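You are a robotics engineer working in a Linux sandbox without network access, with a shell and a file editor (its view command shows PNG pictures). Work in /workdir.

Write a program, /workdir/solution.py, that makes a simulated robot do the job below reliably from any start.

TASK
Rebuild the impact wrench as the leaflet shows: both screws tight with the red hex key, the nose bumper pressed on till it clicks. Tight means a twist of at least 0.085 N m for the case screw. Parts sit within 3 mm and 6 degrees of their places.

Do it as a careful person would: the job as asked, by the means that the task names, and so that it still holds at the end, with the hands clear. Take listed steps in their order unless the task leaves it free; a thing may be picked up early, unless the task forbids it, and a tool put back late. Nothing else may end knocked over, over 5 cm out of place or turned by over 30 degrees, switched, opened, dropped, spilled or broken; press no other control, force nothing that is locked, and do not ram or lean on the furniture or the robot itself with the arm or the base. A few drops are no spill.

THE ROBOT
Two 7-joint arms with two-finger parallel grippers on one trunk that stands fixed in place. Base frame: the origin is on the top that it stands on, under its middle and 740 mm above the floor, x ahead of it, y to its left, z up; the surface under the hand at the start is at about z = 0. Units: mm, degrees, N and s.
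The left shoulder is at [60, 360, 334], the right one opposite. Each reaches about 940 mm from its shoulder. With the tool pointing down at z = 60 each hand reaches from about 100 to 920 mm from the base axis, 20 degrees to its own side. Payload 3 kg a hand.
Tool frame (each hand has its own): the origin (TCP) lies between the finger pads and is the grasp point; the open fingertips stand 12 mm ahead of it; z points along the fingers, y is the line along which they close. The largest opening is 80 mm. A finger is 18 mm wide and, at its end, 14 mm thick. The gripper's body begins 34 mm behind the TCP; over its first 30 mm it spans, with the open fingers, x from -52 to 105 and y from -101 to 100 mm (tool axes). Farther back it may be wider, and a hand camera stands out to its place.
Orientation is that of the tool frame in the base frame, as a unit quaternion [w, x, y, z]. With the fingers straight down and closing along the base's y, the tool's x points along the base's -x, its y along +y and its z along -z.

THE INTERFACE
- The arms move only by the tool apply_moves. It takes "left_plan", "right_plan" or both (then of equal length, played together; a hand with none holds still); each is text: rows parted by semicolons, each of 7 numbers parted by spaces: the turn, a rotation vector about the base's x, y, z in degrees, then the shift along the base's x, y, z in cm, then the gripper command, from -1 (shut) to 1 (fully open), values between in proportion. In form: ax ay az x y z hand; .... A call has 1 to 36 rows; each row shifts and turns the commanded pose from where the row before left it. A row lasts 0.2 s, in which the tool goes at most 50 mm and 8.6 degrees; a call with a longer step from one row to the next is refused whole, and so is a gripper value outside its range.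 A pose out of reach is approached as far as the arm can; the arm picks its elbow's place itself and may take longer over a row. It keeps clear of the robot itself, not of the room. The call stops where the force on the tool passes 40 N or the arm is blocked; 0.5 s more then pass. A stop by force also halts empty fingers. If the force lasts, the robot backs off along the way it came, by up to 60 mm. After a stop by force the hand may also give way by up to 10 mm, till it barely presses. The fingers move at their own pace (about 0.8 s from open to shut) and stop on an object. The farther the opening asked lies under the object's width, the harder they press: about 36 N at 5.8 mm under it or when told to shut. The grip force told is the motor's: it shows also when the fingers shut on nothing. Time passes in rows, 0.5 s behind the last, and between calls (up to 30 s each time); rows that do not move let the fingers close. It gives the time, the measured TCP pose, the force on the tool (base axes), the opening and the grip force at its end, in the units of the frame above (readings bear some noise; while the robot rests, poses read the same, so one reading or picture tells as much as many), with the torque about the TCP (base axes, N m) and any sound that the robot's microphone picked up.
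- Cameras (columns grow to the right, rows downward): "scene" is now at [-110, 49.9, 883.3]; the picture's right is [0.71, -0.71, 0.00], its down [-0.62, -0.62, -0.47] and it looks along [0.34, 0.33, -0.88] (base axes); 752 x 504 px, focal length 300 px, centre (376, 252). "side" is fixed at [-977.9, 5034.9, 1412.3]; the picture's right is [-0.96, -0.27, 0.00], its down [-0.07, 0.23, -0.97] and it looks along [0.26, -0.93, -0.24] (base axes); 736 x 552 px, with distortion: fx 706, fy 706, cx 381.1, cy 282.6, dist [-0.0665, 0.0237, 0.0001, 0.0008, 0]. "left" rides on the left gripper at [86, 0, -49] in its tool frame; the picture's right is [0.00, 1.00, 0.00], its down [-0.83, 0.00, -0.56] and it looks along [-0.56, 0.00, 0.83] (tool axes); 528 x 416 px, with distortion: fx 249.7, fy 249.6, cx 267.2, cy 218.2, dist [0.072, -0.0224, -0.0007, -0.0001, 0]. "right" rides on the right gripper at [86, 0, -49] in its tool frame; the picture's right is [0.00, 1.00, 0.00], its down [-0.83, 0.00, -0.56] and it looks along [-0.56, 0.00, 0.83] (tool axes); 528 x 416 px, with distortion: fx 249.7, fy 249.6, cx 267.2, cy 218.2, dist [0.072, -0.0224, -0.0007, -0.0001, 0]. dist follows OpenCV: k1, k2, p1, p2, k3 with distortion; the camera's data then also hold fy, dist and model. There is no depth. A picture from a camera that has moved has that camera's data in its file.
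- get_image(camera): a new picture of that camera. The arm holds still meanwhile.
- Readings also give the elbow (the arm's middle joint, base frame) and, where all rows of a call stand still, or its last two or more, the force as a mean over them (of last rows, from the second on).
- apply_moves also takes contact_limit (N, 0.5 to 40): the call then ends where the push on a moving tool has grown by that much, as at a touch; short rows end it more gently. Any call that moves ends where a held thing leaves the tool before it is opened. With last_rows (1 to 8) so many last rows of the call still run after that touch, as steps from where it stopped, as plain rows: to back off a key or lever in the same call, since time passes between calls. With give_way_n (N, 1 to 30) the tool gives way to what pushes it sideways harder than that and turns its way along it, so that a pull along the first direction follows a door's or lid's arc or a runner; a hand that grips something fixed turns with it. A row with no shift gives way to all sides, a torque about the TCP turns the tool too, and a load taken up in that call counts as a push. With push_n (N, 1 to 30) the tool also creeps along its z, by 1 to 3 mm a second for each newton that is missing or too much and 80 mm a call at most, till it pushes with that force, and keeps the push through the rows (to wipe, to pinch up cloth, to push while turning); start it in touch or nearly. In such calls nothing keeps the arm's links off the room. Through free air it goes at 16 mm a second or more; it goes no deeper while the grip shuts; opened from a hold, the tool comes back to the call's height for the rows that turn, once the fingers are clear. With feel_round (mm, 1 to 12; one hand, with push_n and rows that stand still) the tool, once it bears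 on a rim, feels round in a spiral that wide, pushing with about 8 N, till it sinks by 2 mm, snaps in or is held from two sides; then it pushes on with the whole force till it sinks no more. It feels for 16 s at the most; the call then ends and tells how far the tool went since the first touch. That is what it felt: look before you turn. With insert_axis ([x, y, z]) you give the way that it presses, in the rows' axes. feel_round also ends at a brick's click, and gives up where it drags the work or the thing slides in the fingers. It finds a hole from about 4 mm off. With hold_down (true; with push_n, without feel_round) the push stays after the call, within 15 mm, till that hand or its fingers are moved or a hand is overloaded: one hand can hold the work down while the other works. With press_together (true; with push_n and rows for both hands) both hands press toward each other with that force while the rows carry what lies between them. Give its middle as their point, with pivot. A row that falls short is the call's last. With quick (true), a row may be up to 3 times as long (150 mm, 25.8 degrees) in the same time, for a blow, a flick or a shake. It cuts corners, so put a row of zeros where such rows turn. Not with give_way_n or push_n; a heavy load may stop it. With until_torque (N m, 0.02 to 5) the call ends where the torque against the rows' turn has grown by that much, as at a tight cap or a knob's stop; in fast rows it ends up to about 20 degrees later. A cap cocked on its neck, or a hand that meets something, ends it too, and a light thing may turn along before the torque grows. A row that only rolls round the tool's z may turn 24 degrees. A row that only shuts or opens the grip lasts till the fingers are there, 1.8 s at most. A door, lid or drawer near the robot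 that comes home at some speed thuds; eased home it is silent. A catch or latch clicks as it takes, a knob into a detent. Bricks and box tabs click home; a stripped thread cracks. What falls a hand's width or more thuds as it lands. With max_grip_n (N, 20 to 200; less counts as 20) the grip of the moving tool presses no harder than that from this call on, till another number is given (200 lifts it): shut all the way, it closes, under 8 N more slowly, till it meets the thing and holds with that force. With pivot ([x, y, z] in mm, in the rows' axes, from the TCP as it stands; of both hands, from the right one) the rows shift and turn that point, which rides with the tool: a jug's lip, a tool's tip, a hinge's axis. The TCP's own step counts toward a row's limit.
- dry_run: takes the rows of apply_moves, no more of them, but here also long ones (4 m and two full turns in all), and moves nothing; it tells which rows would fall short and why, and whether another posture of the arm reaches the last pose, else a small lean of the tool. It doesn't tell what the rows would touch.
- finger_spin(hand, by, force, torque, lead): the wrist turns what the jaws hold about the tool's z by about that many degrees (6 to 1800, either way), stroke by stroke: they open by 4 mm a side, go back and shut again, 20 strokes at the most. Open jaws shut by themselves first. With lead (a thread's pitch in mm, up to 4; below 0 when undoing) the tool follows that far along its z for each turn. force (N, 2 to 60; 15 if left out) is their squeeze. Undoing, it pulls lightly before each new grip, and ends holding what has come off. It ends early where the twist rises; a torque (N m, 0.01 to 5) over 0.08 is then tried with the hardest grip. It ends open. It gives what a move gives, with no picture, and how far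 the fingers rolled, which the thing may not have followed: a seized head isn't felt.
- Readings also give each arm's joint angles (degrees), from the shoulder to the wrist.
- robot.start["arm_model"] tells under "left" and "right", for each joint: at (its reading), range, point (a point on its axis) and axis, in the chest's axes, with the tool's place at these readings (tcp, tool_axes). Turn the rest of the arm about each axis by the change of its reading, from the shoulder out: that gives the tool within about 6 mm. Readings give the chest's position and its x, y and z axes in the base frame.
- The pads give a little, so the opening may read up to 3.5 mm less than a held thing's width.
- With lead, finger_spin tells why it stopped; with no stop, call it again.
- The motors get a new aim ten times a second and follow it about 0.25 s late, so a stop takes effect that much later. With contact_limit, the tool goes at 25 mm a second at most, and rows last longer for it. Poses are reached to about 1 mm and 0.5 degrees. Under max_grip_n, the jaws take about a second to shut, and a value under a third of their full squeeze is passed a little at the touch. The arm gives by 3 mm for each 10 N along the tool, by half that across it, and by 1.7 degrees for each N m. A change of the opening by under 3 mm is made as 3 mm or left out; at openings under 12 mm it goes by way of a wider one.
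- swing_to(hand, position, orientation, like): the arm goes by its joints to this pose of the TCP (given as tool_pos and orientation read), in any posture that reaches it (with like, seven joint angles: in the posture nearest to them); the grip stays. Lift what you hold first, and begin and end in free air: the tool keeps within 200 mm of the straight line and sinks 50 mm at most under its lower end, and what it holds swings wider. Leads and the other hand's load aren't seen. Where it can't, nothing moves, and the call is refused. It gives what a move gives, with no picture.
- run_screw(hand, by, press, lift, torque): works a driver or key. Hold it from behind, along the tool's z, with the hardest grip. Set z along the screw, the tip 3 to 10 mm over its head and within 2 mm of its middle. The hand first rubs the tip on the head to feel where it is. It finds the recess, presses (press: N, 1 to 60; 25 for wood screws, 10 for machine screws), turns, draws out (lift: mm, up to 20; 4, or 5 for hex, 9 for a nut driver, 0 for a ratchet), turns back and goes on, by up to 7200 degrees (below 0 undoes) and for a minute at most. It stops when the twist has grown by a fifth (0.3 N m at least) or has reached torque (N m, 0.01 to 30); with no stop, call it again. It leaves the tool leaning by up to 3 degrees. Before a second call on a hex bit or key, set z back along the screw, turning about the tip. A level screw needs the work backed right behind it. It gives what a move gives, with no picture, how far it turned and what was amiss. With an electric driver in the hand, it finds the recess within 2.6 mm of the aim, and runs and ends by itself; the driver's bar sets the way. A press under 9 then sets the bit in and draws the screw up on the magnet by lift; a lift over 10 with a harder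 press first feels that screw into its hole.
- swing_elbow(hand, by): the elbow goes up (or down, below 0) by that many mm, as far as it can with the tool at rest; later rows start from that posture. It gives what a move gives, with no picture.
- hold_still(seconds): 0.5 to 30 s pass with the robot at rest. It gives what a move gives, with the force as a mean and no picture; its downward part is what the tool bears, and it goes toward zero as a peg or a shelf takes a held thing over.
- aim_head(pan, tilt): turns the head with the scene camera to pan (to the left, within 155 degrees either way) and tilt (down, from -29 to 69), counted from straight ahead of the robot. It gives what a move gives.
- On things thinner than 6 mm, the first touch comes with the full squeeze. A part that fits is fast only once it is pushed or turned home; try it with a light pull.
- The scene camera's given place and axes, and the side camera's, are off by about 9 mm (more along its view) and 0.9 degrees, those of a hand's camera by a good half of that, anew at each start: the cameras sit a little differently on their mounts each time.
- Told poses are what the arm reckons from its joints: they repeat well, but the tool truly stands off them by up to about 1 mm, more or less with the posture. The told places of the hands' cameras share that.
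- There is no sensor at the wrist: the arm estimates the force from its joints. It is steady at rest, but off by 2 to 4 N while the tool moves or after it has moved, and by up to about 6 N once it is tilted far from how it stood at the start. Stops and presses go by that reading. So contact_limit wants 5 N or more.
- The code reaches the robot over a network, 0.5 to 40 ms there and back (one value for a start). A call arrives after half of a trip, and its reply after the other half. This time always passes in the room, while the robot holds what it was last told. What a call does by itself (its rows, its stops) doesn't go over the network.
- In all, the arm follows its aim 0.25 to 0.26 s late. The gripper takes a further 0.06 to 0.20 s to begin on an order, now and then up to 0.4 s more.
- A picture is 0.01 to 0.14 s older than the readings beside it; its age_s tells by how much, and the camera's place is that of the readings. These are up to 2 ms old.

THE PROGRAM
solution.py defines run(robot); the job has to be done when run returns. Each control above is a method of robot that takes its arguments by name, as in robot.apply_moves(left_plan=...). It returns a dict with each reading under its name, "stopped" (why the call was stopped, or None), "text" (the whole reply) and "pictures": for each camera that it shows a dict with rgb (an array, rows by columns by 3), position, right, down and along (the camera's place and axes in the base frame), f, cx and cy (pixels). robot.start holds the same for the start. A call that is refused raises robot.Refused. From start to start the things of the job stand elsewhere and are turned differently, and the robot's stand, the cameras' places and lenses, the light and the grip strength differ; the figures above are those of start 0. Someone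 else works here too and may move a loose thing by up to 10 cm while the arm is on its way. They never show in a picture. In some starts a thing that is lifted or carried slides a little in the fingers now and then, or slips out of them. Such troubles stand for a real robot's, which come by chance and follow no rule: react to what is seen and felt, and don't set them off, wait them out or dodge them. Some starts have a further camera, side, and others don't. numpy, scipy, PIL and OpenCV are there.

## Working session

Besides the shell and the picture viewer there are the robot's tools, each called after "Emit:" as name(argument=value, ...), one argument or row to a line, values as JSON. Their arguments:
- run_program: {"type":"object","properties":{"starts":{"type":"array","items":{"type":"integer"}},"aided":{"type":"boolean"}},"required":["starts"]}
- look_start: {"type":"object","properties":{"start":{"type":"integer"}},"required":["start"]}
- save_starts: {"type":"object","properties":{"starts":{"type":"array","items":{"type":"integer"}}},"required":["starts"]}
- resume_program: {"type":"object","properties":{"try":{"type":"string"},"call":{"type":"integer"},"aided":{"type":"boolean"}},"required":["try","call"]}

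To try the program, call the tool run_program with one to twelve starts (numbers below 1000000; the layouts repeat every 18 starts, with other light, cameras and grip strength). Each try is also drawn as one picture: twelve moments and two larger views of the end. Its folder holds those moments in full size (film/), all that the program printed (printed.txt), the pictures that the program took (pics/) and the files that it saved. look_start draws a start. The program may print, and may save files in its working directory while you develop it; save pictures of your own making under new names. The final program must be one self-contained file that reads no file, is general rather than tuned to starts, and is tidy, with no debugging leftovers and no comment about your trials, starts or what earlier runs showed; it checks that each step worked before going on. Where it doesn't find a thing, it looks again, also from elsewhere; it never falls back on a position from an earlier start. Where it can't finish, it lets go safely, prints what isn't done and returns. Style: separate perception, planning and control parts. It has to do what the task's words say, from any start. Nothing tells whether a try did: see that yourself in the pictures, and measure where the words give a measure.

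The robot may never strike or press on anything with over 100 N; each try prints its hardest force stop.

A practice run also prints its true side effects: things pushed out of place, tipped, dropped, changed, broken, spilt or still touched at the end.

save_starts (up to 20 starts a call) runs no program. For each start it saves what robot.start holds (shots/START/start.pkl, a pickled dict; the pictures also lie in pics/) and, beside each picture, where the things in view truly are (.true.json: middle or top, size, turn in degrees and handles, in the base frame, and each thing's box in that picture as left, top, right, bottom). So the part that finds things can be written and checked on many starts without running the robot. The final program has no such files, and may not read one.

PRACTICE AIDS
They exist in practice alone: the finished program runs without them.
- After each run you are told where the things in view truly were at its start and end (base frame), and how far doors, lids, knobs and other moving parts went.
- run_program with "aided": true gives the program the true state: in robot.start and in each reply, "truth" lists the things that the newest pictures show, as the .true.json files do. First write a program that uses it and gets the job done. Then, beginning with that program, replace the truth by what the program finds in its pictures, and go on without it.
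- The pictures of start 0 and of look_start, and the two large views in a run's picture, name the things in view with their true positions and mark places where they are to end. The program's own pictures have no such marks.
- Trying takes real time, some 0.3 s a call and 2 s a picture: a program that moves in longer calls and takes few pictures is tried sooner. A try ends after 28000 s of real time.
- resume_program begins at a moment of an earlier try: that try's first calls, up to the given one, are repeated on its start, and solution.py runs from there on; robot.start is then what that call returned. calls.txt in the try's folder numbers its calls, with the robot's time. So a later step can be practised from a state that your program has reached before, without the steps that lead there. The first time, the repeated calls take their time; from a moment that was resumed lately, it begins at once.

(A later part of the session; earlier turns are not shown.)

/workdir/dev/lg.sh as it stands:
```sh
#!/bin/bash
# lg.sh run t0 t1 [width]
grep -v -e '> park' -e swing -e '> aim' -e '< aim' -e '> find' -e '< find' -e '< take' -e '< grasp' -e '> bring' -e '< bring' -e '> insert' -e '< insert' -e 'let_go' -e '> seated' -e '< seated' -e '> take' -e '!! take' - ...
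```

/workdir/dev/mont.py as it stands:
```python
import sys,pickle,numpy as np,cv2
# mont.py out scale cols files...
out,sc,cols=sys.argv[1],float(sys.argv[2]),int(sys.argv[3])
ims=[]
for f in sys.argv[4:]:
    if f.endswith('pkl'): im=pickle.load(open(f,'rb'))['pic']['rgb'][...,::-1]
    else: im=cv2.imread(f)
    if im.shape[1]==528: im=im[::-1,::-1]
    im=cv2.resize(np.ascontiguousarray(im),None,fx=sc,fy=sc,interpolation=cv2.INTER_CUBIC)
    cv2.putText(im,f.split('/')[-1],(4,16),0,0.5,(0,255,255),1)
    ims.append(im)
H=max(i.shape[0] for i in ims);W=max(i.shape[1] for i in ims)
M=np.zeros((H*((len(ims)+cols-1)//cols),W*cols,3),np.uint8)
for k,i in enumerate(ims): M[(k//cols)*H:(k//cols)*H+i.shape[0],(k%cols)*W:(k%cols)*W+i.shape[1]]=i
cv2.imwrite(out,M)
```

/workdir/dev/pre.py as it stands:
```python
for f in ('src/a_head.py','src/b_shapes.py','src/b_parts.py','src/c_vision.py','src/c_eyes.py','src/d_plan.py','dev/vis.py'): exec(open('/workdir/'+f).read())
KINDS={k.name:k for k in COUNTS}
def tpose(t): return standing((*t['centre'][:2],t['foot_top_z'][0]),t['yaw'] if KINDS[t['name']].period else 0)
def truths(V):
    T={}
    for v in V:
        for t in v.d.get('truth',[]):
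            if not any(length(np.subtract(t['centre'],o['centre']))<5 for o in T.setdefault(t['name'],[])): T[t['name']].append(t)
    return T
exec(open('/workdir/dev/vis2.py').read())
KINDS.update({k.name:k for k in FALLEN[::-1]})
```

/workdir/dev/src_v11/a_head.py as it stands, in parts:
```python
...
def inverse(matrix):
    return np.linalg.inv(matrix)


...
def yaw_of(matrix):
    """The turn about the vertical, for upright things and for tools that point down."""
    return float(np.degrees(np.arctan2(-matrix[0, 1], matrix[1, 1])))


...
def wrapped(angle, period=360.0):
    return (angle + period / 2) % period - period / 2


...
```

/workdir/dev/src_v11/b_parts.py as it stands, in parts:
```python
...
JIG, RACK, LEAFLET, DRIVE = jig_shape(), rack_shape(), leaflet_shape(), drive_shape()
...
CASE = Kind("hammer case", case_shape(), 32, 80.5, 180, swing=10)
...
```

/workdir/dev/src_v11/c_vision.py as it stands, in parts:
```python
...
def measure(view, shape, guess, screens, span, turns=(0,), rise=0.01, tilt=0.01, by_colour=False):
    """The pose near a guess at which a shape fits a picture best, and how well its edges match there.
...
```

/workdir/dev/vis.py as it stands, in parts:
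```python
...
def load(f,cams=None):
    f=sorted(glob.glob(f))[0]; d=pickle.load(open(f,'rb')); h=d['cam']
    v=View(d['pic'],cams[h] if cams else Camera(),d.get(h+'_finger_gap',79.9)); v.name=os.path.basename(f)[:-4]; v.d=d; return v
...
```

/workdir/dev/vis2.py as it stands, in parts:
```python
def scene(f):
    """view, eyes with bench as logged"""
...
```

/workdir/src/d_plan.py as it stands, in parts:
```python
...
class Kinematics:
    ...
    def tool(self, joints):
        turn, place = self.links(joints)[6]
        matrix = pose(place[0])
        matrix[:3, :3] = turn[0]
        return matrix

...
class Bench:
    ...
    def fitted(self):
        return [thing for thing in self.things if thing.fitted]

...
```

View /workdir/m.png

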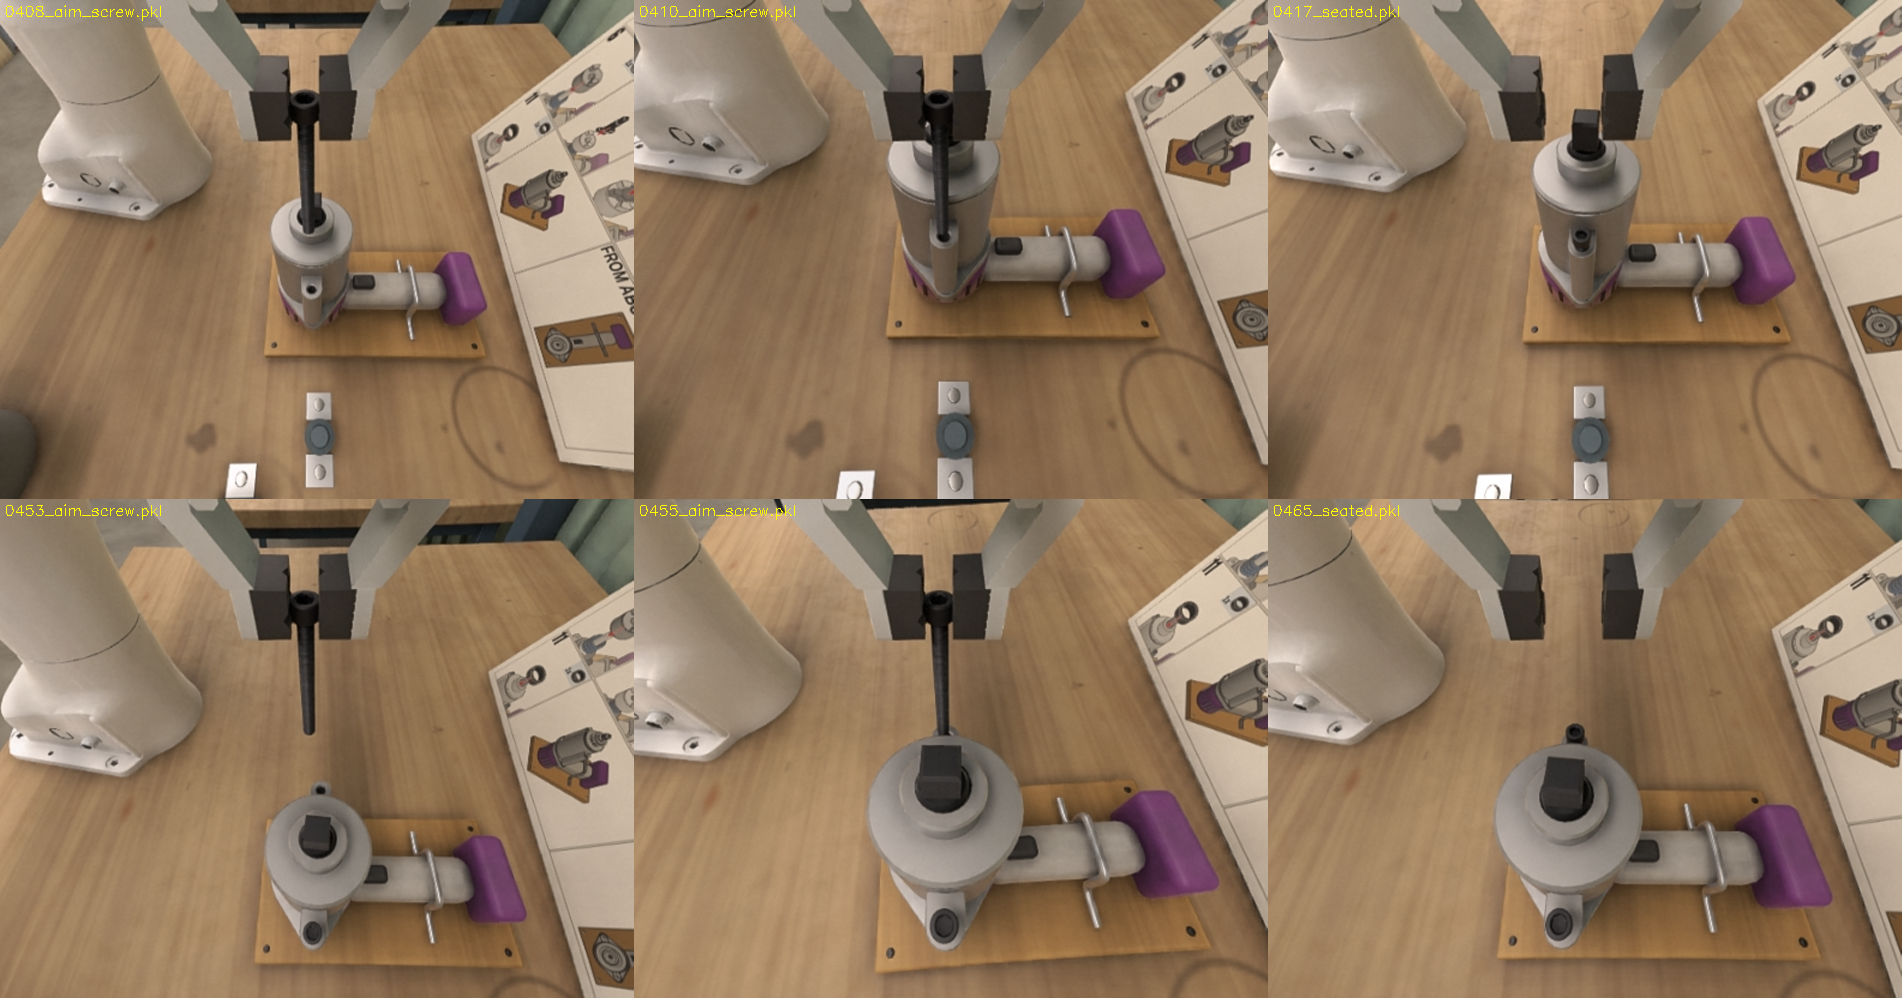

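```bash
cd /workdir && python3 - <<'EOF'
import pickle,cv2,numpy as np,glob
out=[]
for f in ('055_start141/0356','055_start141/0358','055_start141/0365','055_start141/0338','055_start144/0417'):
    g=glob.glob('runs/'+f+'*.pkl')[0]
    im=pickle.load(open(g,'rb'))['pic']['rgb'][::-1,::-1,::-1]
    c=cv2.resize(np.ascontiguousarray(im[70:340,215:305]),None,fx=4,fy=4,interpolation=cv2.INTER_CUBIC)
    out.append(np.clip(255*(c/255.)**0.6,0,255).astype(np.uint8))
cv2.imwrite('m.png',np.hstack(out))
EOF
```

```text
(no output)
```

View /workdir/m.png

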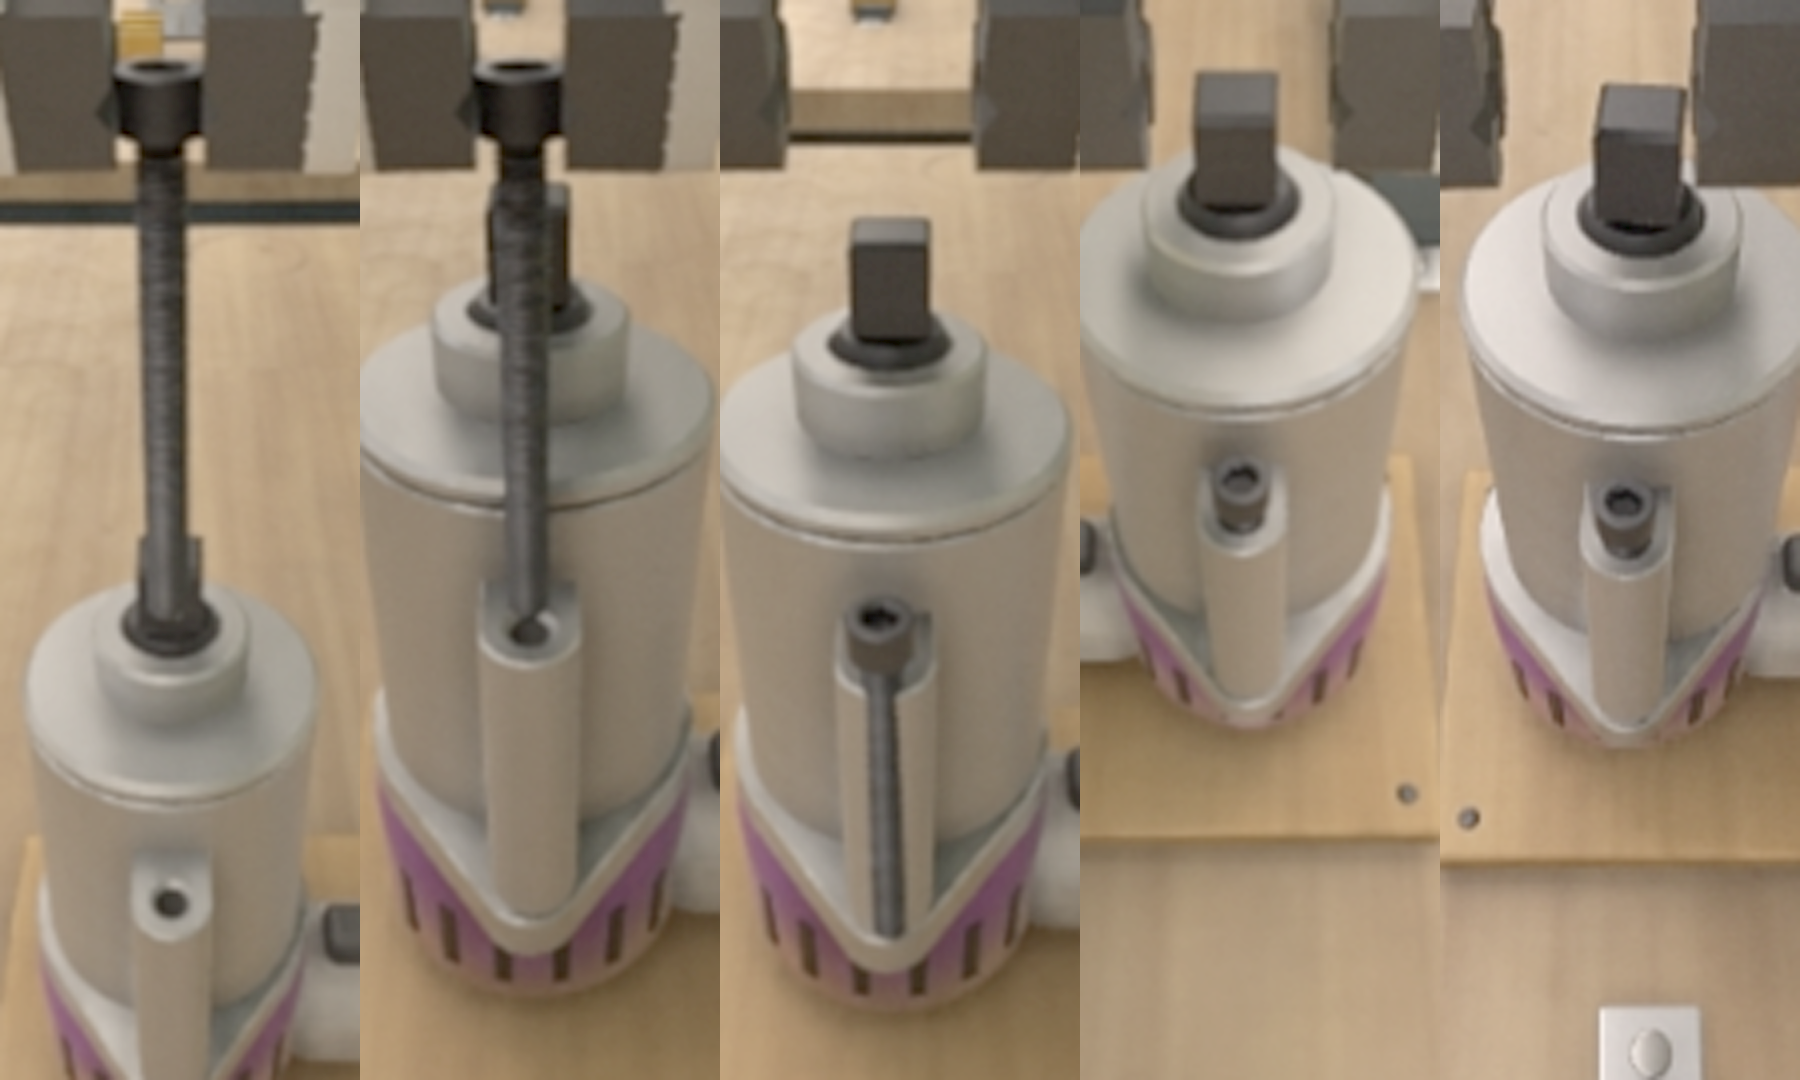

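```bash
cd /workdir && grep -n "heard" runs/055_start141/log.txt | head -5 | cut -c1-200; R=runs/055_start141; python3 dev/mont.py m.png 1.0 3 $R/0372*.pkl $R/0385*.pkl $R/0394*.pkl $R/0402*.pkl $R/0404*.pkl $R/0415*.pkl; sed -n '/^class Seat/,/^class ArmPlanner/p' src/d_plan.py; sed -n '/    def looking/,/    def meeting/p' src/d_plan.py; cat dev/vis2.py dev/vis.py
```

```text
645: 479.9            #366 swing l <286.0 -146.8 267.3 y90.7 t20.0> F [ 0.9 -1.1 -0.2] gap 18.4  dq1 heard: thud
class Seat:
    """Where a thing belongs. It meets the work when its foot is entry above there, and clears all at top."""
    pose: np.ndarray
    entry: float
    top: float
    period: float = 0       # the turn after which the thing fits again; 0 if it fits at any turn
    base: Shape = PLATE     # what the seat is on
    over: Shape = None      # a part with play that it has to slip over; it meets that half way
    drop: float = 0         # how far the thing sinks once it is let go
    ends: tuple = ()        # points of the plate; it is to end at the nearest, drawing its base along
    straight: bool = False  # whether the fingers have to point along the thing
    cramped: str = ""       # the side of an arm that has no room to work there
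    landmark: tuple = None  # the shape and the pose of the base, once they are known

    @property
    def hovers(self):
        return self.top + 22, self.top + 10, max(self.entry + 10, self.top - 25)

    def admits(self, where):
        """Whether a thing at this pose is near enough to the seat's, and turned as it should be."""
        turn = wrapped(yaw_of(where) - yaw_of(self.pose), self.period) if self.period else 0
        return apart(where, self.pose) < 4 and abs(turn) < 4


def steps_through(stops, step):
    """Postures on the straight lines through these, at most step degrees apart."""
    legs = [np.linspace(a, b, int(np.abs(b - a).max() / step) + 2)[1:] for a, b in zip(stops, stops[1:])]
    return np.concatenate([stops[:1], *legs])


class ArmPlanner:
    def looking(self, side, point, distance, slant=0.0, bearings=range(0, 360, 30)):
        """How to have a hand's camera look at a point from a distance, slant off the vertical, or None."""
        room, options = self.bench.room(), []
        for bearing in bearings:
            camera = pointing_down(point, bearing) @ pose(turn=(0, -slant, 0)) @ pose((0, 0, -distance), (0, 0, 90))
            tool = camera @ inverse(MOUNT)
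            sight = np.linspace(point, camera[:3, 3], 20)[2:]
            past_mast = (length(sight[:, None] - ArmPlanner.MAST[:, :3]) - ArmPlanner.MAST[:, 3]).min() > 15
            if past_mast and room.distance(moved(tool, hand_points(80))).min() > 35:
                options.append((0, side, tool))

        def solve(_, tool):
            found = self.reach(side, tool, [tool], room)
            if found and self.hands[side].planner.clearance(found.joints, room, self.idle_body(found)) > 25:
                return found
            return None

        return self.cheapest(options, solve)

    def hovering(self, sides, where, sink=0):
        """How to hold one of these hands pointing down at a place from which it can sink that far, or None."""
        room = self.bench.room()
        options = [(0, side, where @ pointing_down((0, 0, 0), yaw)) for side in sides for yaw in range(0, 360, 90)]
        return self.cheapest(options, lambda side, tool: self.reach(side, tool, [tool], room, [raised(tool, -sink)]))

    def meeting(self, side, kind, grip):
def scene(f):
    """view, eyes with bench as logged"""
    E=Eyes(None,Bench()); v=load(f,E.cameras); d=v.d
    for s,(o,w) in d['cams'].items(): E.cameras[s].offset=o; E.cameras[s].wood=w
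    E.bench.fixtures={globals()[n]:p for n,p in d['fixtures'].items()}; E.bench.things=[Thing(KINDS[n],p,f) for n,p,f in d['things']]
    class H: side=d['cam']; load=None; gap=v.gap; pose=v.tool
    if H.side in d['held']: n,g,p=d['held'][H.side]; H.load=Load(Thing(KINDS[n],p),inverse(g))
    E.look=lambda h:v
    return v,E,H
def full(v): return np.array([[12,12],[515,403.]])
ST0=pickle.load(open(sorted(glob.glob('/workdir/shots/*/start.pkl'))[0],'rb'))
class FH:
    def __init__(s,side,q): s.side=side; s.kinematics=Kinematics(ST0['arm_model'][side],ST0['chest position']); s.planner=ArmPlanner(s.kinematics); s.joints=np.array(q,float)
def planner_at(f):
    v,E,H=scene(f); return Planner({s:FH(s,v.d[s+'_joint angles']) for s in OTHER},E.bench),E.bench,v,H
import pickle,glob,json,time,os,sys
def load(f,cams=None):
    f=sorted(glob.glob(f))[0]; d=pickle.load(open(f,'rb')); h=d['cam']
    v=View(d['pic'],cams[h] if cams else Camera(),d.get(h+'_finger_gap',79.9)); v.name=os.path.basename(f)[:-4]; v.d=d; return v
def overlay(items,out='/workdir/m.png',sc=4,cols=3,pad=12,cell=None):
    """items: (view, [pixel arrays], label)"""
    ims=[]
    for v,pxs,label in items:
        P=np.concatenate(pxs) if len(pxs) and sum(map(len,pxs)) else np.array([[0,0],v.size-1.])
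        lo=np.clip(P.min(0)-pad,0,v.size-20).astype(int); hi=np.clip(P.max(0)+pad,lo+20,v.size).astype(int)
        k=sc if cell is None else cell/max(hi-lo)
        im=v.rgb[lo[1]:hi[1],lo[0]:hi[0],::-1]; im=(255*(im/255)**0.75).astype(np.uint8)
        im=cv2.resize(im,None,fx=k,fy=k,interpolation=cv2.INTER_CUBIC)
        for j,px in enumerate(pxs):
            for p in (px-lo+0.5)*k-0.5: cv2.circle(im,tuple(int(c) for c in np.round(p*8)),8,[(0,0,255),(0,255,0),(255,255,0),(255,0,255)][j%4],-1,cv2.LINE_AA,3)
        if v.size[0]==528: im=np.ascontiguousarray(im[::-1,::-1])
        cv2.putText(im,label,(3,14),0,.45,(0,255,255)); ims.append(im)
    H=max(i.shape[0] for i in ims);W=max(i.shape[1] for i in ims); cols=min(cols,len(ims))
    M=np.zeros((H*((len(ims)+cols-1)//cols),W*cols,3),np.uint8)
    for k,i in enumerate(ims): M[(k//cols)*H:(k//cols)*H+i.shape[0],(k%cols)*W:(k%cols)*W+i.shape[1]]=i
    cv2.imwrite(out,M)
def drawn(v,shape,where,screens=()):
    pts,px,n=Sighting(v,shape,lambda x:inverse(v.camera)@where,v.screens[:1]+list(screens)).edges([]); o,w=nearest_edges(v,px,n,1.5); g=(w>.4)&(abs(o)<.8); return [px[~g],px[g]]
np.set_printoptions(precision=2,suppress=True,linewidth=170)
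RUNS=sorted(glob.glob('/workdir/runs/021_*'))+['/workdir/runs/022_start28']+sorted(glob.glob('/workdir/runs/024_*'))
```

View /workdir/m.png

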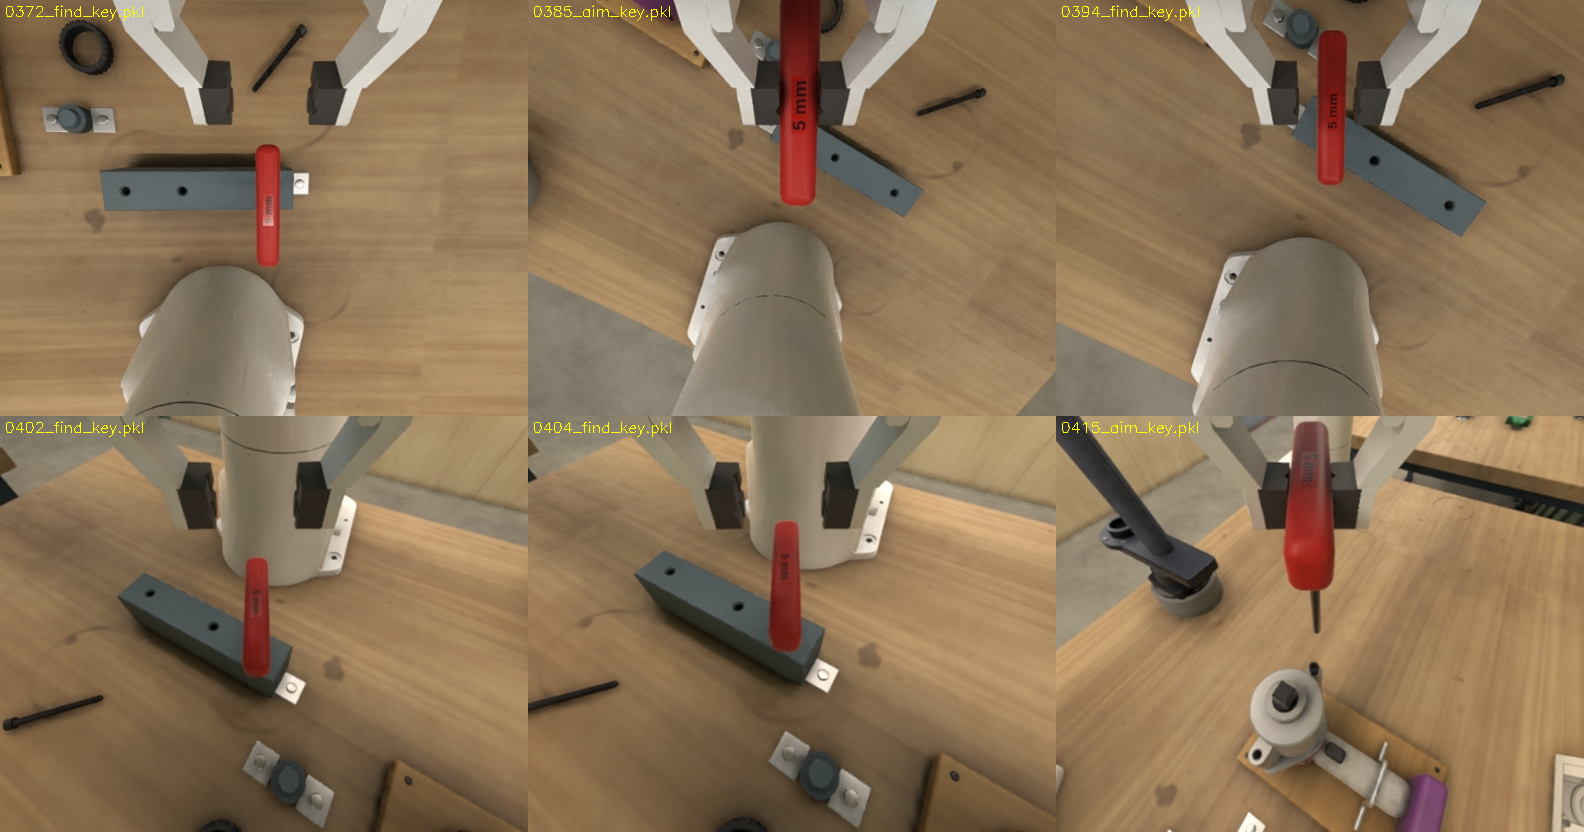

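```bash
cd /workdir && cat > dev/t60.py <<'EOF'
exec(open('/workdir/dev/pre.py').read())
def rel(f):
    v,E,H=scene(f); B=E.bench
    case=[t for t in B.things if t.kind is CASE][0]
    scr=[(H.load.kind.shape, v.tool@inverse(H.load.grip))] if H.load else []
    others=[(t.kind.shape,t.pose) for t in B.fitted() if t is not case]
    seen,m=measure(v,CASE.shape,case.pose,scr+others,5,range(-6,7,2),0.7)
    jig,mj=measure(v,JIG,B.plate,scr+[(t.kind.shape,t.pose) for t in B.fitted()],3,(-1,0,1),0.7)
    a=inverse(B.plate)@seen; b=inverse(jig)@seen
    return '%s %s yaw%4.0f h%3.0f m%.2f plate %5.1f %5.1f y%5.1f | jig m%.2f %5.1f %5.1f y%5.1f'%(f.split('/')[-2][4:]+'/'+f.split('/')[-1][:14],H.side[0],yaw_of(v.tool),v.tool[2,3],m,*a[:2,3],wrapped(yaw_of(a)-90,180),mj,*b[:2,3],wrapped(yaw_of(b)-90,180))
for r in sorted(glob.glob('runs/05[45]_*')):
    for f in sorted(glob.glob(r+'/*press_bumper*.pkl'))[:1]+sorted(glob.glob(r+'/*_drive.pkl'))[:1]: print(rel(f))
for f in ['144/0417','144/0453','144/0455','144/0465','141/0365','141/0415','141/0417','141/0575']:
    print(rel(glob.glob('runs/055_start'+f+'*')[0]))
EOF
python3 dev/t60.py
```

```text
start130/0584_press_bum l yaw -90 h209 m0.56 plate  -0.4  -0.3 y  1.0 | jig m0.71  -0.6  -1.1 y  1.3
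start130/0592_drive.pkl l yaw -89 h202 m0.72 plate  -0.3  -0.1 y -0.6 | jig m0.73  -0.6  -1.0 y -0.4
start131/0752_press_bum l yaw -90 h209 m0.56 plate   0.1  -0.0 y  0.5 | jig m0.73  -0.3  -1.2 y  0.9
start131/0761_drive.pkl l yaw-180 h202 m0.75 plate  -0.0   0.1 y -0.2 | jig m0.71  -2.5   0.2 y -0.2
start132/0692_press_bum l yaw-179 h210 m0.58 plate  -0.3  -0.7 y -0.6 | jig m0.65  -2.5  -1.1 y -0.4
start132/0701_drive.pkl l yaw-180 h201 m0.73 plate  -0.3  -0.6 y -0.5 | jig m0.70  -2.7  -0.9 y -0.4
start133/0814_press_bum l yaw-180 h209 m0.59 plate   0.8  -0.1 y  0.4 | jig m0.71  -1.8   0.0 y  0.7
start133/0822_drive.pkl l yaw-179 h201 m0.71 plate   0.6  -0.0 y  0.3 | jig m0.71  -1.8  -0.1 y  0.7
start134/0664_press_bum l yaw-179 h210 m0.64 plate   0.4  -0.3 y -0.5 | jig m0.63  -2.3  -1.1 y -0.6
start134/0672_drive.pkl l yaw-180 h202 m0.74 plate   0.4  -0.2 y -0.6 | jig m0.64  -2.3  -1.2 y -0.6
start136/0818_press_bum r yaw  90 h209 m0.54 plate  -0.4   1.2 y -2.2 | jig m0.61   0.2   1.5 y -2.8
start136/0825_drive.pkl r yaw  90 h201 m0.65 plate  -0.4   0.7 y -1.4 | jig m0.62   0.2   1.6 y -2.0
start138/0661_press_bum r yaw  90 h209 m0.62 plate   1.0  -0.2 y  0.5 | jig m0.71  -0.4   1.1 y  0.6
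start138/0669_drive.pkl r yaw  90 h201 m0.77 plate   0.7  -0.3 y  0.5 | jig m0.69  -0.4   1.2 y  0.5
start140/0602_press_bum r yaw  -0 h209 m0.60 plate   0.4   0.7 y -1.6 | jig m0.71   0.8   0.2 y -1.1
start140/0610_drive.pkl r yaw   0 h200 m0.69 plate   0.3   0.8 y -1.7 | jig m0.75   0.7   0.2 y -1.5
start142/0755_press_bum l yaw -90 h209 m0.55 plate   0.4  -1.0 y  0.6 | jig m0.72  -0.2  -2.4 y  0.4
start142/0764_drive.pkl l yaw-180 h202 m0.74 plate   0.6  -1.0 y -0.2 | jig m0.67  -2.3  -1.0 y -0.0
start143/0929_press_bum l yaw-180 h209 m0.62 plate   0.5   0.3 y -0.2 | jig m0.72  -2.0  -0.1 y  0.0
start143/0937_drive.pkl l yaw 180 h201 m0.73 plate   0.4   0.5 y -0.2 | jig m0.70  -2.2  -0.1 y  0.1
start145/0690_press_bum l yaw -90 h209 m0.56 plate   0.2  -0.5 y -0.9 | jig m0.71  -0.3  -1.7 y -1.0
start145/0699_drive.pkl l yaw-180 h201 m0.73 plate   0.3  -0.3 y -0.3 | jig m0.65  -2.1  -0.8 y  0.1
start146/0929_press_bum l yaw 180 h210 m0.58 plate  -0.4   0.2 y  0.6 | jig m0.66  -3.0   0.1 y  0.6
start146/0938_drive.pkl l yaw-180 h202 m0.68 plate  -0.3   0.3 y  0.6 | jig m0.66  -3.1   0.1 y  0.6
start147/0741_press_bum l yaw-179 h210 m0.64 plate   0.8   0.2 y  0.3 | jig m0.74  -1.6   0.3 y  0.6
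start147/0749_drive.pkl l yaw-179 h202 m0.74 plate   0.6   0.4 y  0.1 | jig m0.77  -1.6   0.2 y  0.4
start155/0933_press_bum r yaw  90 h208 m0.52 plate   0.3  -0.2 y -0.6 | jig m0.64   0.0   0.9 y -0.3
start155/0941_drive.pkl r yaw  90 h201 m0.72 plate   0.4  -0.2 y -0.3 | jig m0.66   0.0   0.9 y -0.2
start144/0417_seated.pk l yaw  90 h218 m0.68 plate   3.5  -0.2 y -4.0 | jig m0.67   2.7   0.6 y -4.2
start144/0453_aim_screw l yaw  90 h278 m0.63 plate   3.0  -0.5 y -4.1 | jig m0.66   2.9   0.0 y -3.8
start144/0455_aim_screw l yaw  86 h211 m0.62 plate   2.7  -0.4 y -4.1 | jig m0.67   2.9   0.2 y -4.0
start144/0465_seated.pk l yaw  90 h218 m0.59 plate   2.8  -0.8 y -3.2 | jig m0.61   2.9  -0.4 y -3.1
start141/0365_seated.pk l yaw  91 h217 m0.59 plate   0.6  -0.7 y -0.2 | jig m0.66   0.5  -0.5 y -0.3
start141/0415_aim_key.p l yaw 120 h312 m0.56 plate  -1.8  -0.5 y -4.1 | jig m0.76  -2.8   0.0 y -3.5
start141/0417_aim_key.p l yaw 116 h256 m0.53 plate  -1.8  -0.3 y -4.0 | jig m0.73  -2.5   0.3 y -3.6
start141/0575_aim_key.p l yaw 150 h309 m0.66 plate  -1.1  -0.2 y -3.2 | jig m0.61  -2.7   1.3 y -3.3
```

```bash
cd /workdir && bash dev/lg.sh 055_start135 325 560 190 | grep -v "WAY\|LEVEL" | head -120; R=runs/055_start135; ls $R/*.pkl | sed 's/.*\///' | awk -F_ '$1>=225 && $1<=320' | tr '\n' ' '
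```

```text
325 #220 r <284.9 -98.8 176.7 y-165.1 t0.3> F [1.3 1.1 -2.6] gap 51.7 
326 grip m0.54 [0.5 -0.2 -0.4 0 0.1 -0.5] 
326 M fixture m0.83 [0 0.2 -0.7 0 0 -0.3] <285 -99.9 69.3 y0.1 t0>
327 #224 r <284.2 -100.9 157.3 y-165.6 t0.4> F [0.4 -0.3 -2.3] gap 51.7 
327 grip m0.56 [0.5 -0.2 -0.4 0 0.1 -0.5] 
327 M fixture m0.85 [0.2 0.3 -0.6 0 0 -0.3] <285.2 -99.9 69.4 y0.1 t0>
328 #226 r <285.1 -100.9 155.4 y-165.6 t0.4> F [-0.3 -0.7 -2.6] gap 51.7 
332 #227 r <284.9 -100.5 126.9 y-165.6 t0.4> F [1.9 -0.8 -2.4] gap 51.7 {cl: 6} T
333 #228 r <284.9 -100.5 126.9 y-165.6 t0.4> F [1.7 -0.8 0.6] gap 59.6 
334 #229 r <284.6 -100.4 141.8 y-165.6 t0.4> F [1.9 0.3 -0.5] gap 59.6 
335 #231 r <284.6 -100.2 175.1 y-165.6 t0.3> F [0.7 -0.8 -1.1] gap 59.6 
335 M striking hammer m0.69 [0.3 -0.1 -0.1 -0.3 0.5 -3.5] 
335 > fit square drive anvil seat<0 0 20 y0 t0>
335 > grasp anvil<158.1 282.6 0 y173.1 t0> Reach(right <162.8 279 28.8 y143.1 t27> hover106 c92 q[64 28 10 115 39 34 -103.])
341 M square drive anvil m0.79 [0.1 -1.3 0 0 0 0 ] 
345 #237 r <201.6 250 123.1 y143.1 t27.2> F [0.2 -0.4 1 ] gap 34.6 
345 M square drive anvil m0.75 [-0.1 -0.1 0 0 0 0 ] 
348 #239 r <179.4 264.6 70.6 y143.1 t26.5> F [0.8 -1.1 0.5] gap 34.6 
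348 M square drive anvil m0.67 [0.6 -0.5 0 0 0 0.1] 
350 #242 r <162.8 277.8 28.7 y143.2 t27.1> F [0 -1.2 1.9] gap 34.6 {cl: 8} 
352 #243 r <162.8 277.6 28.4 y143.2 t27> F [-0.2 -1 2.3] gap 18.3 
352 #244 r <162.7 277.4 33 y143.2 t27> F [0.6 -0.6 -0.5] gap 18.3 
353 #246 r <162.9 277.9 104.2 y143.1 t27.1> F [1 -1 0.7] gap 0 : the held thing left the tool
355 #247 r <162.9 277.9 103.9 y143.1 t27.1> F [0.6 -0.5 0.2] gap 26 
355 !! grasp Gone('the square drive anvil does not stay where it is meant to be')
356 #249 r <162.9 277.4 142.1 y143.2 t27> F [1.1 -1.1 0.4] gap 26 
356 > search <162.9 277.9 103.9 y143.1 t27.1>
361 #252 r <162.7 235 250.4 y-90.2 t34.2> F [1 0.3 -0.2] gap 79.6 
361 STOCK + anvil<116.8 273.2 0 y-155.6 t0> 
361 > fit square drive anvil seat<0 0 20 y0 t0>
361 > make_room anvil<116.8 273.2 0 y-155.6 t0> seat<285.3 -100.4 131 y86.7 t0> []
361 > shove anvil<116.8 273.2 0 y-155.6 t0>
361 !! shove Trouble('there is no room for the hand round the fallen square drive anvil')
361 !! make_room Trouble('there is no room for the hand round the fallen square drive anvil')
361 > fit square drive anvil seat<0 0 20 y0 t0>
361 M square drive anvil m0.00 [0 0 0 0 0 -8.] 
370 M square drive anvil m0.25 [-3.6 -2.3 -0.3 0.8 0.9 -7.2] 
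375 M square drive anvil m0.23 [2.7 -0.6 -0.4 -0.6 0 -8.9] 
375 > search
387 #263 l <436.9 377.9 250.9 y-29.8 t34.2> F [-0.3 2.4 -0.6] gap 80 
417 LEADS [<117.4 267.4 0 y-133.9 t0>]
417 LEADS [<246.2 -280.3 0 y27.7 t0>]
417 LEADS [<181 -75.7 0 y95.7 t0>]
417 LEADS [<123.5 263.4 0 y-139.1 t0>]
417 LEADS [<198.5 -94.2 0 y16.5 t0> <332.5 -153.1 12 y-94.9 t0>]
417 STOCK + anvil<116.5 273 0 y-155.6 t0> 
417 > make_room anvil<116.5 273 0 y-155.6 t0> seat<285.3 -100.4 131 y86.7 t0> []
417 > shove anvil<116.5 273 0 y-155.6 t0>
417 !! shove Trouble('there is no room for the hand round the fallen square drive anvil')
417 !! make_room Trouble('there is no room for the hand round the fallen square drive anvil')
417 > fit square drive anvil seat<0 0 20 y0 t0>
417 M square drive anvil m0.00 [0 0 0 0 0 -8.] 
450 M square drive anvil m0.18 [-2 2.5 0.1 0 0.4 -0.9] 
454 M square drive anvil m0.21 [-2.7 0.1 -0.1 -0.4 1.1 -7.2] 
454 > search
497 LEADS [<116.4 264 0 y-124.8 t0>]
497 LEADS [<185.9 -85.4 0 y82.4 t0>]
497 LEADS [<179.6 -76.1 0 y94.6 t0>]
497 LEADS [<339.4 -157.9 12 y-86.7 t0> <198.4 -99.3 0 y-3.2 t0>]
497 LEADS [<116.5 272.7 0 y-155.6 t0>]
532 STOCK + anvil<116.6 271 0 y-155.5 t0> 
532 > make_room anvil<116.6 271 0 y-155.5 t0> seat<285.3 -100.4 131 y86.7 t0> []
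532 > shove anvil<116.6 271 0 y-155.5 t0>
532 !! shove Trouble('there is no room for the hand round the fallen square drive anvil')
532 !! make_room Trouble('there is no room for the hand round the fallen square drive anvil')
532 > fit square drive anvil seat<0 0 20 y0 t0>
532 M square drive anvil m0.00 [0 0 0 0 0 -8.] 
540 M square drive anvil m0.22 [2.4 -0.6 -0.4 0.1 -0.2 -7.9] 
544 M square drive anvil m0.25 [0.6 -0.8 -0.1 -0.1 -0.1 -8.2] 
544 > search
0225_aim_hammer.pkl 0232_seated.pkl 0235_find_anvil.pkl 0238_find_anvil.pkl 0240_find_anvil.pkl 0253_search.pkl 0254_seated.pkl 0256_seated.pkl 0258_seated.pkl 0264_search.pkl 0266_search.pkl 0268_search.pkl 0270_search.pkl 0278_search.pkl 0280_search.pkl 0282_search.pkl 0284_search.pkl 0285_seated.pkl 0287_seated.pkl 0289_seated.pkl 0294_search.pkl 0296_search.pkl 0298_search.pkl 0300_search.pkl 0308_search.pkl 0310_search.pkl 0312_search.pkl 0314_search.pkl 0318_search.pkl 0319_seated.pkl 
```

```bash
cd /workdir && R=runs/055_start135; python3 dev/mont.py m.png 1.6 2 $R/0240*.pkl $R/0253*.pkl $R/0264*.pkl $R/0318*.pkl; grep -n "shove" $R/log.txt | cut -c1-150 | head -50; sed -n '/    def grips/,/    def shoves/p' src/d_plan.py; sed -n '/^LINK_SPHERES/,/^class Room/p' src/d_plan.py
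```

```text
439: 361.7          > shove anvil<116.8 273.2 -0.0 y-155.6 t0.0>
440: 361.7            !! shove Trouble('there is no room for the hand round the fallen square drive anvil')
482: 417.1          > shove anvil<116.5 273.0 -0.0 y-155.6 t0.0>
483: 417.1            !! shove Trouble('there is no room for the hand round the fallen square drive anvil')
527: 532.9          > shove anvil<116.6 271.0 0.0 y-155.5 t0.0>
528: 532.9            !! shove Trouble('there is no room for the hand round the fallen square drive anvil')
709: 934.8          > shove anvil<116.3 272.8 -0.0 y-155.6 t0.0>
710: 934.8            !! shove Trouble('there is no room for the hand round the fallen square drive anvil')
752:1011.6          > shove anvil<116.5 272.8 -0.0 y-155.5 t0.0>
753:1011.6            !! shove Trouble('there is no room for the hand round the fallen square drive anvil')
798:1120.9          > shove anvil<116.2 271.3 0.0 y-155.6 t0.0>
799:1120.9            !! shove Trouble('there is no room for the hand round the fallen square drive anvil')
979:1570.3          > shove anvil<116.5 271.2 -0.0 y-155.5 t0.0>
980:1570.3            !! shove Trouble('there is no room for the hand round the fallen square drive anvil')
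1219:2089.3          > shove anvil<316.9 -140.8 12.0 y-94.8 t0.0>
1220:2089.3            !! shove Trouble('there is no room for the hand round the fallen square drive anvil')
1360:2478.6          > shove anvil<116.5 271.0 0.0 y-155.3 t0.0>
1361:2478.6            !! shove Trouble('there is no room for the hand round the fallen square drive anvil')
1401:2528.9          > shove anvil<116.5 272.9 -0.0 y-155.6 t0.0>
1402:2528.9            !! shove Trouble('there is no room for the hand round the fallen square drive anvil')
    def grips(self, thing, room, lean):
        """The (cost, side, tool) options in which a hand fits round a thing."""
        kind, options = thing.kind, []
        styles = [(tilt, max(kind.slide, 3 * (tilt > 0))) for tilt in LEANS] if lean else [(0, kind.slide), (0, 4)]
        for tilt, slide in dict.fromkeys(styles):
            for turn in kind.turns or range(0, 360, 10 if lean else 15):
                tool = grip_pose(thing, turn, tilt, slide)
                cost = self.hand_cost([tool, backed_off(tool, 35)], kind.opening, room, 3)
                if cost is not None:
                    cost += abs(tilt) + 20 * (lean or slide != kind.slide) + abs(wrapped(turn, 180)) * bool(kind.turns)
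                    options += [(cost + self.bias(side, tool), side, tool) for side in self.hands]
        return options

    def taking(self, thing, seat=None, failed=(), without=()):
        """How to take a thing so that it can be got to its seat, if it has one, or None."""
        room = self.bench.room(thing, *without)

        def solve(side, tool):
            hovers = [backed_off(tool, by) for by in thing.kind.hovers]
            found = self.reach(side, tool, hovers, room, after=[raised(tool, thing.kind.sunk + 20)])
            if found and seat:
                grip = settled(thing, tool)
                if thing.kind.fallen:
                    then = (self.righting if thing.kind.handy else self.meeting)(side, thing.kind, grip)
                else:
                    then = self.placing(side, thing, grip, seat, first=True)
                if then is None:
                    return None
                found.cost += then.cost / 2
            return found

        best = self.cheapest(self.grips(thing, room, False), solve, failed)
        may_lean = thing.kind is not WASHER and (thing.kind.fallen or not (seat and seat.straight))
        if may_lean and (best is None or best.cost > 70):
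            best = self.cheapest(self.grips(thing, room, True), solve, failed, best)
        return best

    def blocker(self, thing, failed):
        """A loose neighbour that can be taken, and without which the thing can be taken too, or None."""
        neighbours = [other for other in self.bench.loose() if other is not thing and not other.kind.level]
        for other in sorted(neighbours, key=lambda other: apart(other.pose, thing.pose)):
            if apart(other.pose, thing.pose) < 200 and self.taking(thing, None, failed, [other]) and self.taking(other):
                return other
        return None

    def shoves(self, thing):
LINK_SPHERES = {
    0: along((0, 0, -270), (0, 0, -60), 65, 5) + along((0, -70, 0), (0, 70, 0), 62, 3),
    2: along((0, 0, 110), (0, 0, 240), 62, 3) + along((82, -55, 316), (82, 55, 316), 58, 3),
    4: along((0, 0, -290), (0, 0, -190), 58, 3) + along((0, -5, 0), (0, 80, 0), 50, 3)
       + along((0, 70, -140), (0, 85, -70), 35, 2),
    5: along((-88, 0, -35), (-88, 0, 60), 48, 3),
    6: along((0, -80, -85), (0, 80, -85), 27, 7) + along((0, -82, -55), (0, 82, -55), 25, 7)
       + along((-33, 0, -62), (88, 0, -55), 22, 5) + along((0, -65, -120), (0, 65, -120), 26, 2)
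       + along((0, -40, -12), (0, 40, -12), 24, 3),
}
FINGERTIP = 12.0
PALM = 34.0


def box_points(low, high, step=7.0):
    """Points on the faces of a box."""
    ticks = [np.linspace(a, b, int(np.ceil((b - a) / step)) + 1) for a, b in zip(low, high)]
    grid = np.stack(np.meshgrid(*ticks), -1).reshape(-1, 3)
    return grid[(np.isclose(grid, low) | np.isclose(grid, high)).any(1)]


def finger_boxes(gap):
    """Boxes (low corner, high corner) round the fingers, in the tool frame."""
    half = gap / 2
    one = [((-9, half, -8), (9, half + 14, FINGERTIP)), ((-10.5, half, -PALM), (10.5, half + 26, -8))]
    return one + [((a[0], -b[1], a[2]), (b[0], -a[1], b[2])) for a, b in one]


HAND_BOXES = [((-24, -102, -62), (24, 102, -PALM)), ((-53, -20, -62), (-24, 20, -42)),
              ((64, -18, -62), (94, 18, -PALM)), ((94, -18, -70), (108, 18, -50))]
WRIST_BOXES = [((-32, -102, -110), (32, 102, -62)), ((-53, -50, -200), (108, 50, -62))]
HAND_BODY = np.concatenate([box_points(*box, 10) for box in HAND_BOXES])


def hand_points(gap):
    return np.concatenate([HAND_BODY] + [box_points(*box) for box in finger_boxes(gap)])


def hand_distance(points, gap):
    """How near points, given in the tool frame, come to a hand. It is zero if one lies inside."""
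    low, high = np.array(HAND_BOXES + WRIST_BOXES + finger_boxes(gap), float).transpose(1, 0, 2)
    return length(points[:, None] - np.clip(points[:, None], low, high)).min()


class Room:
```

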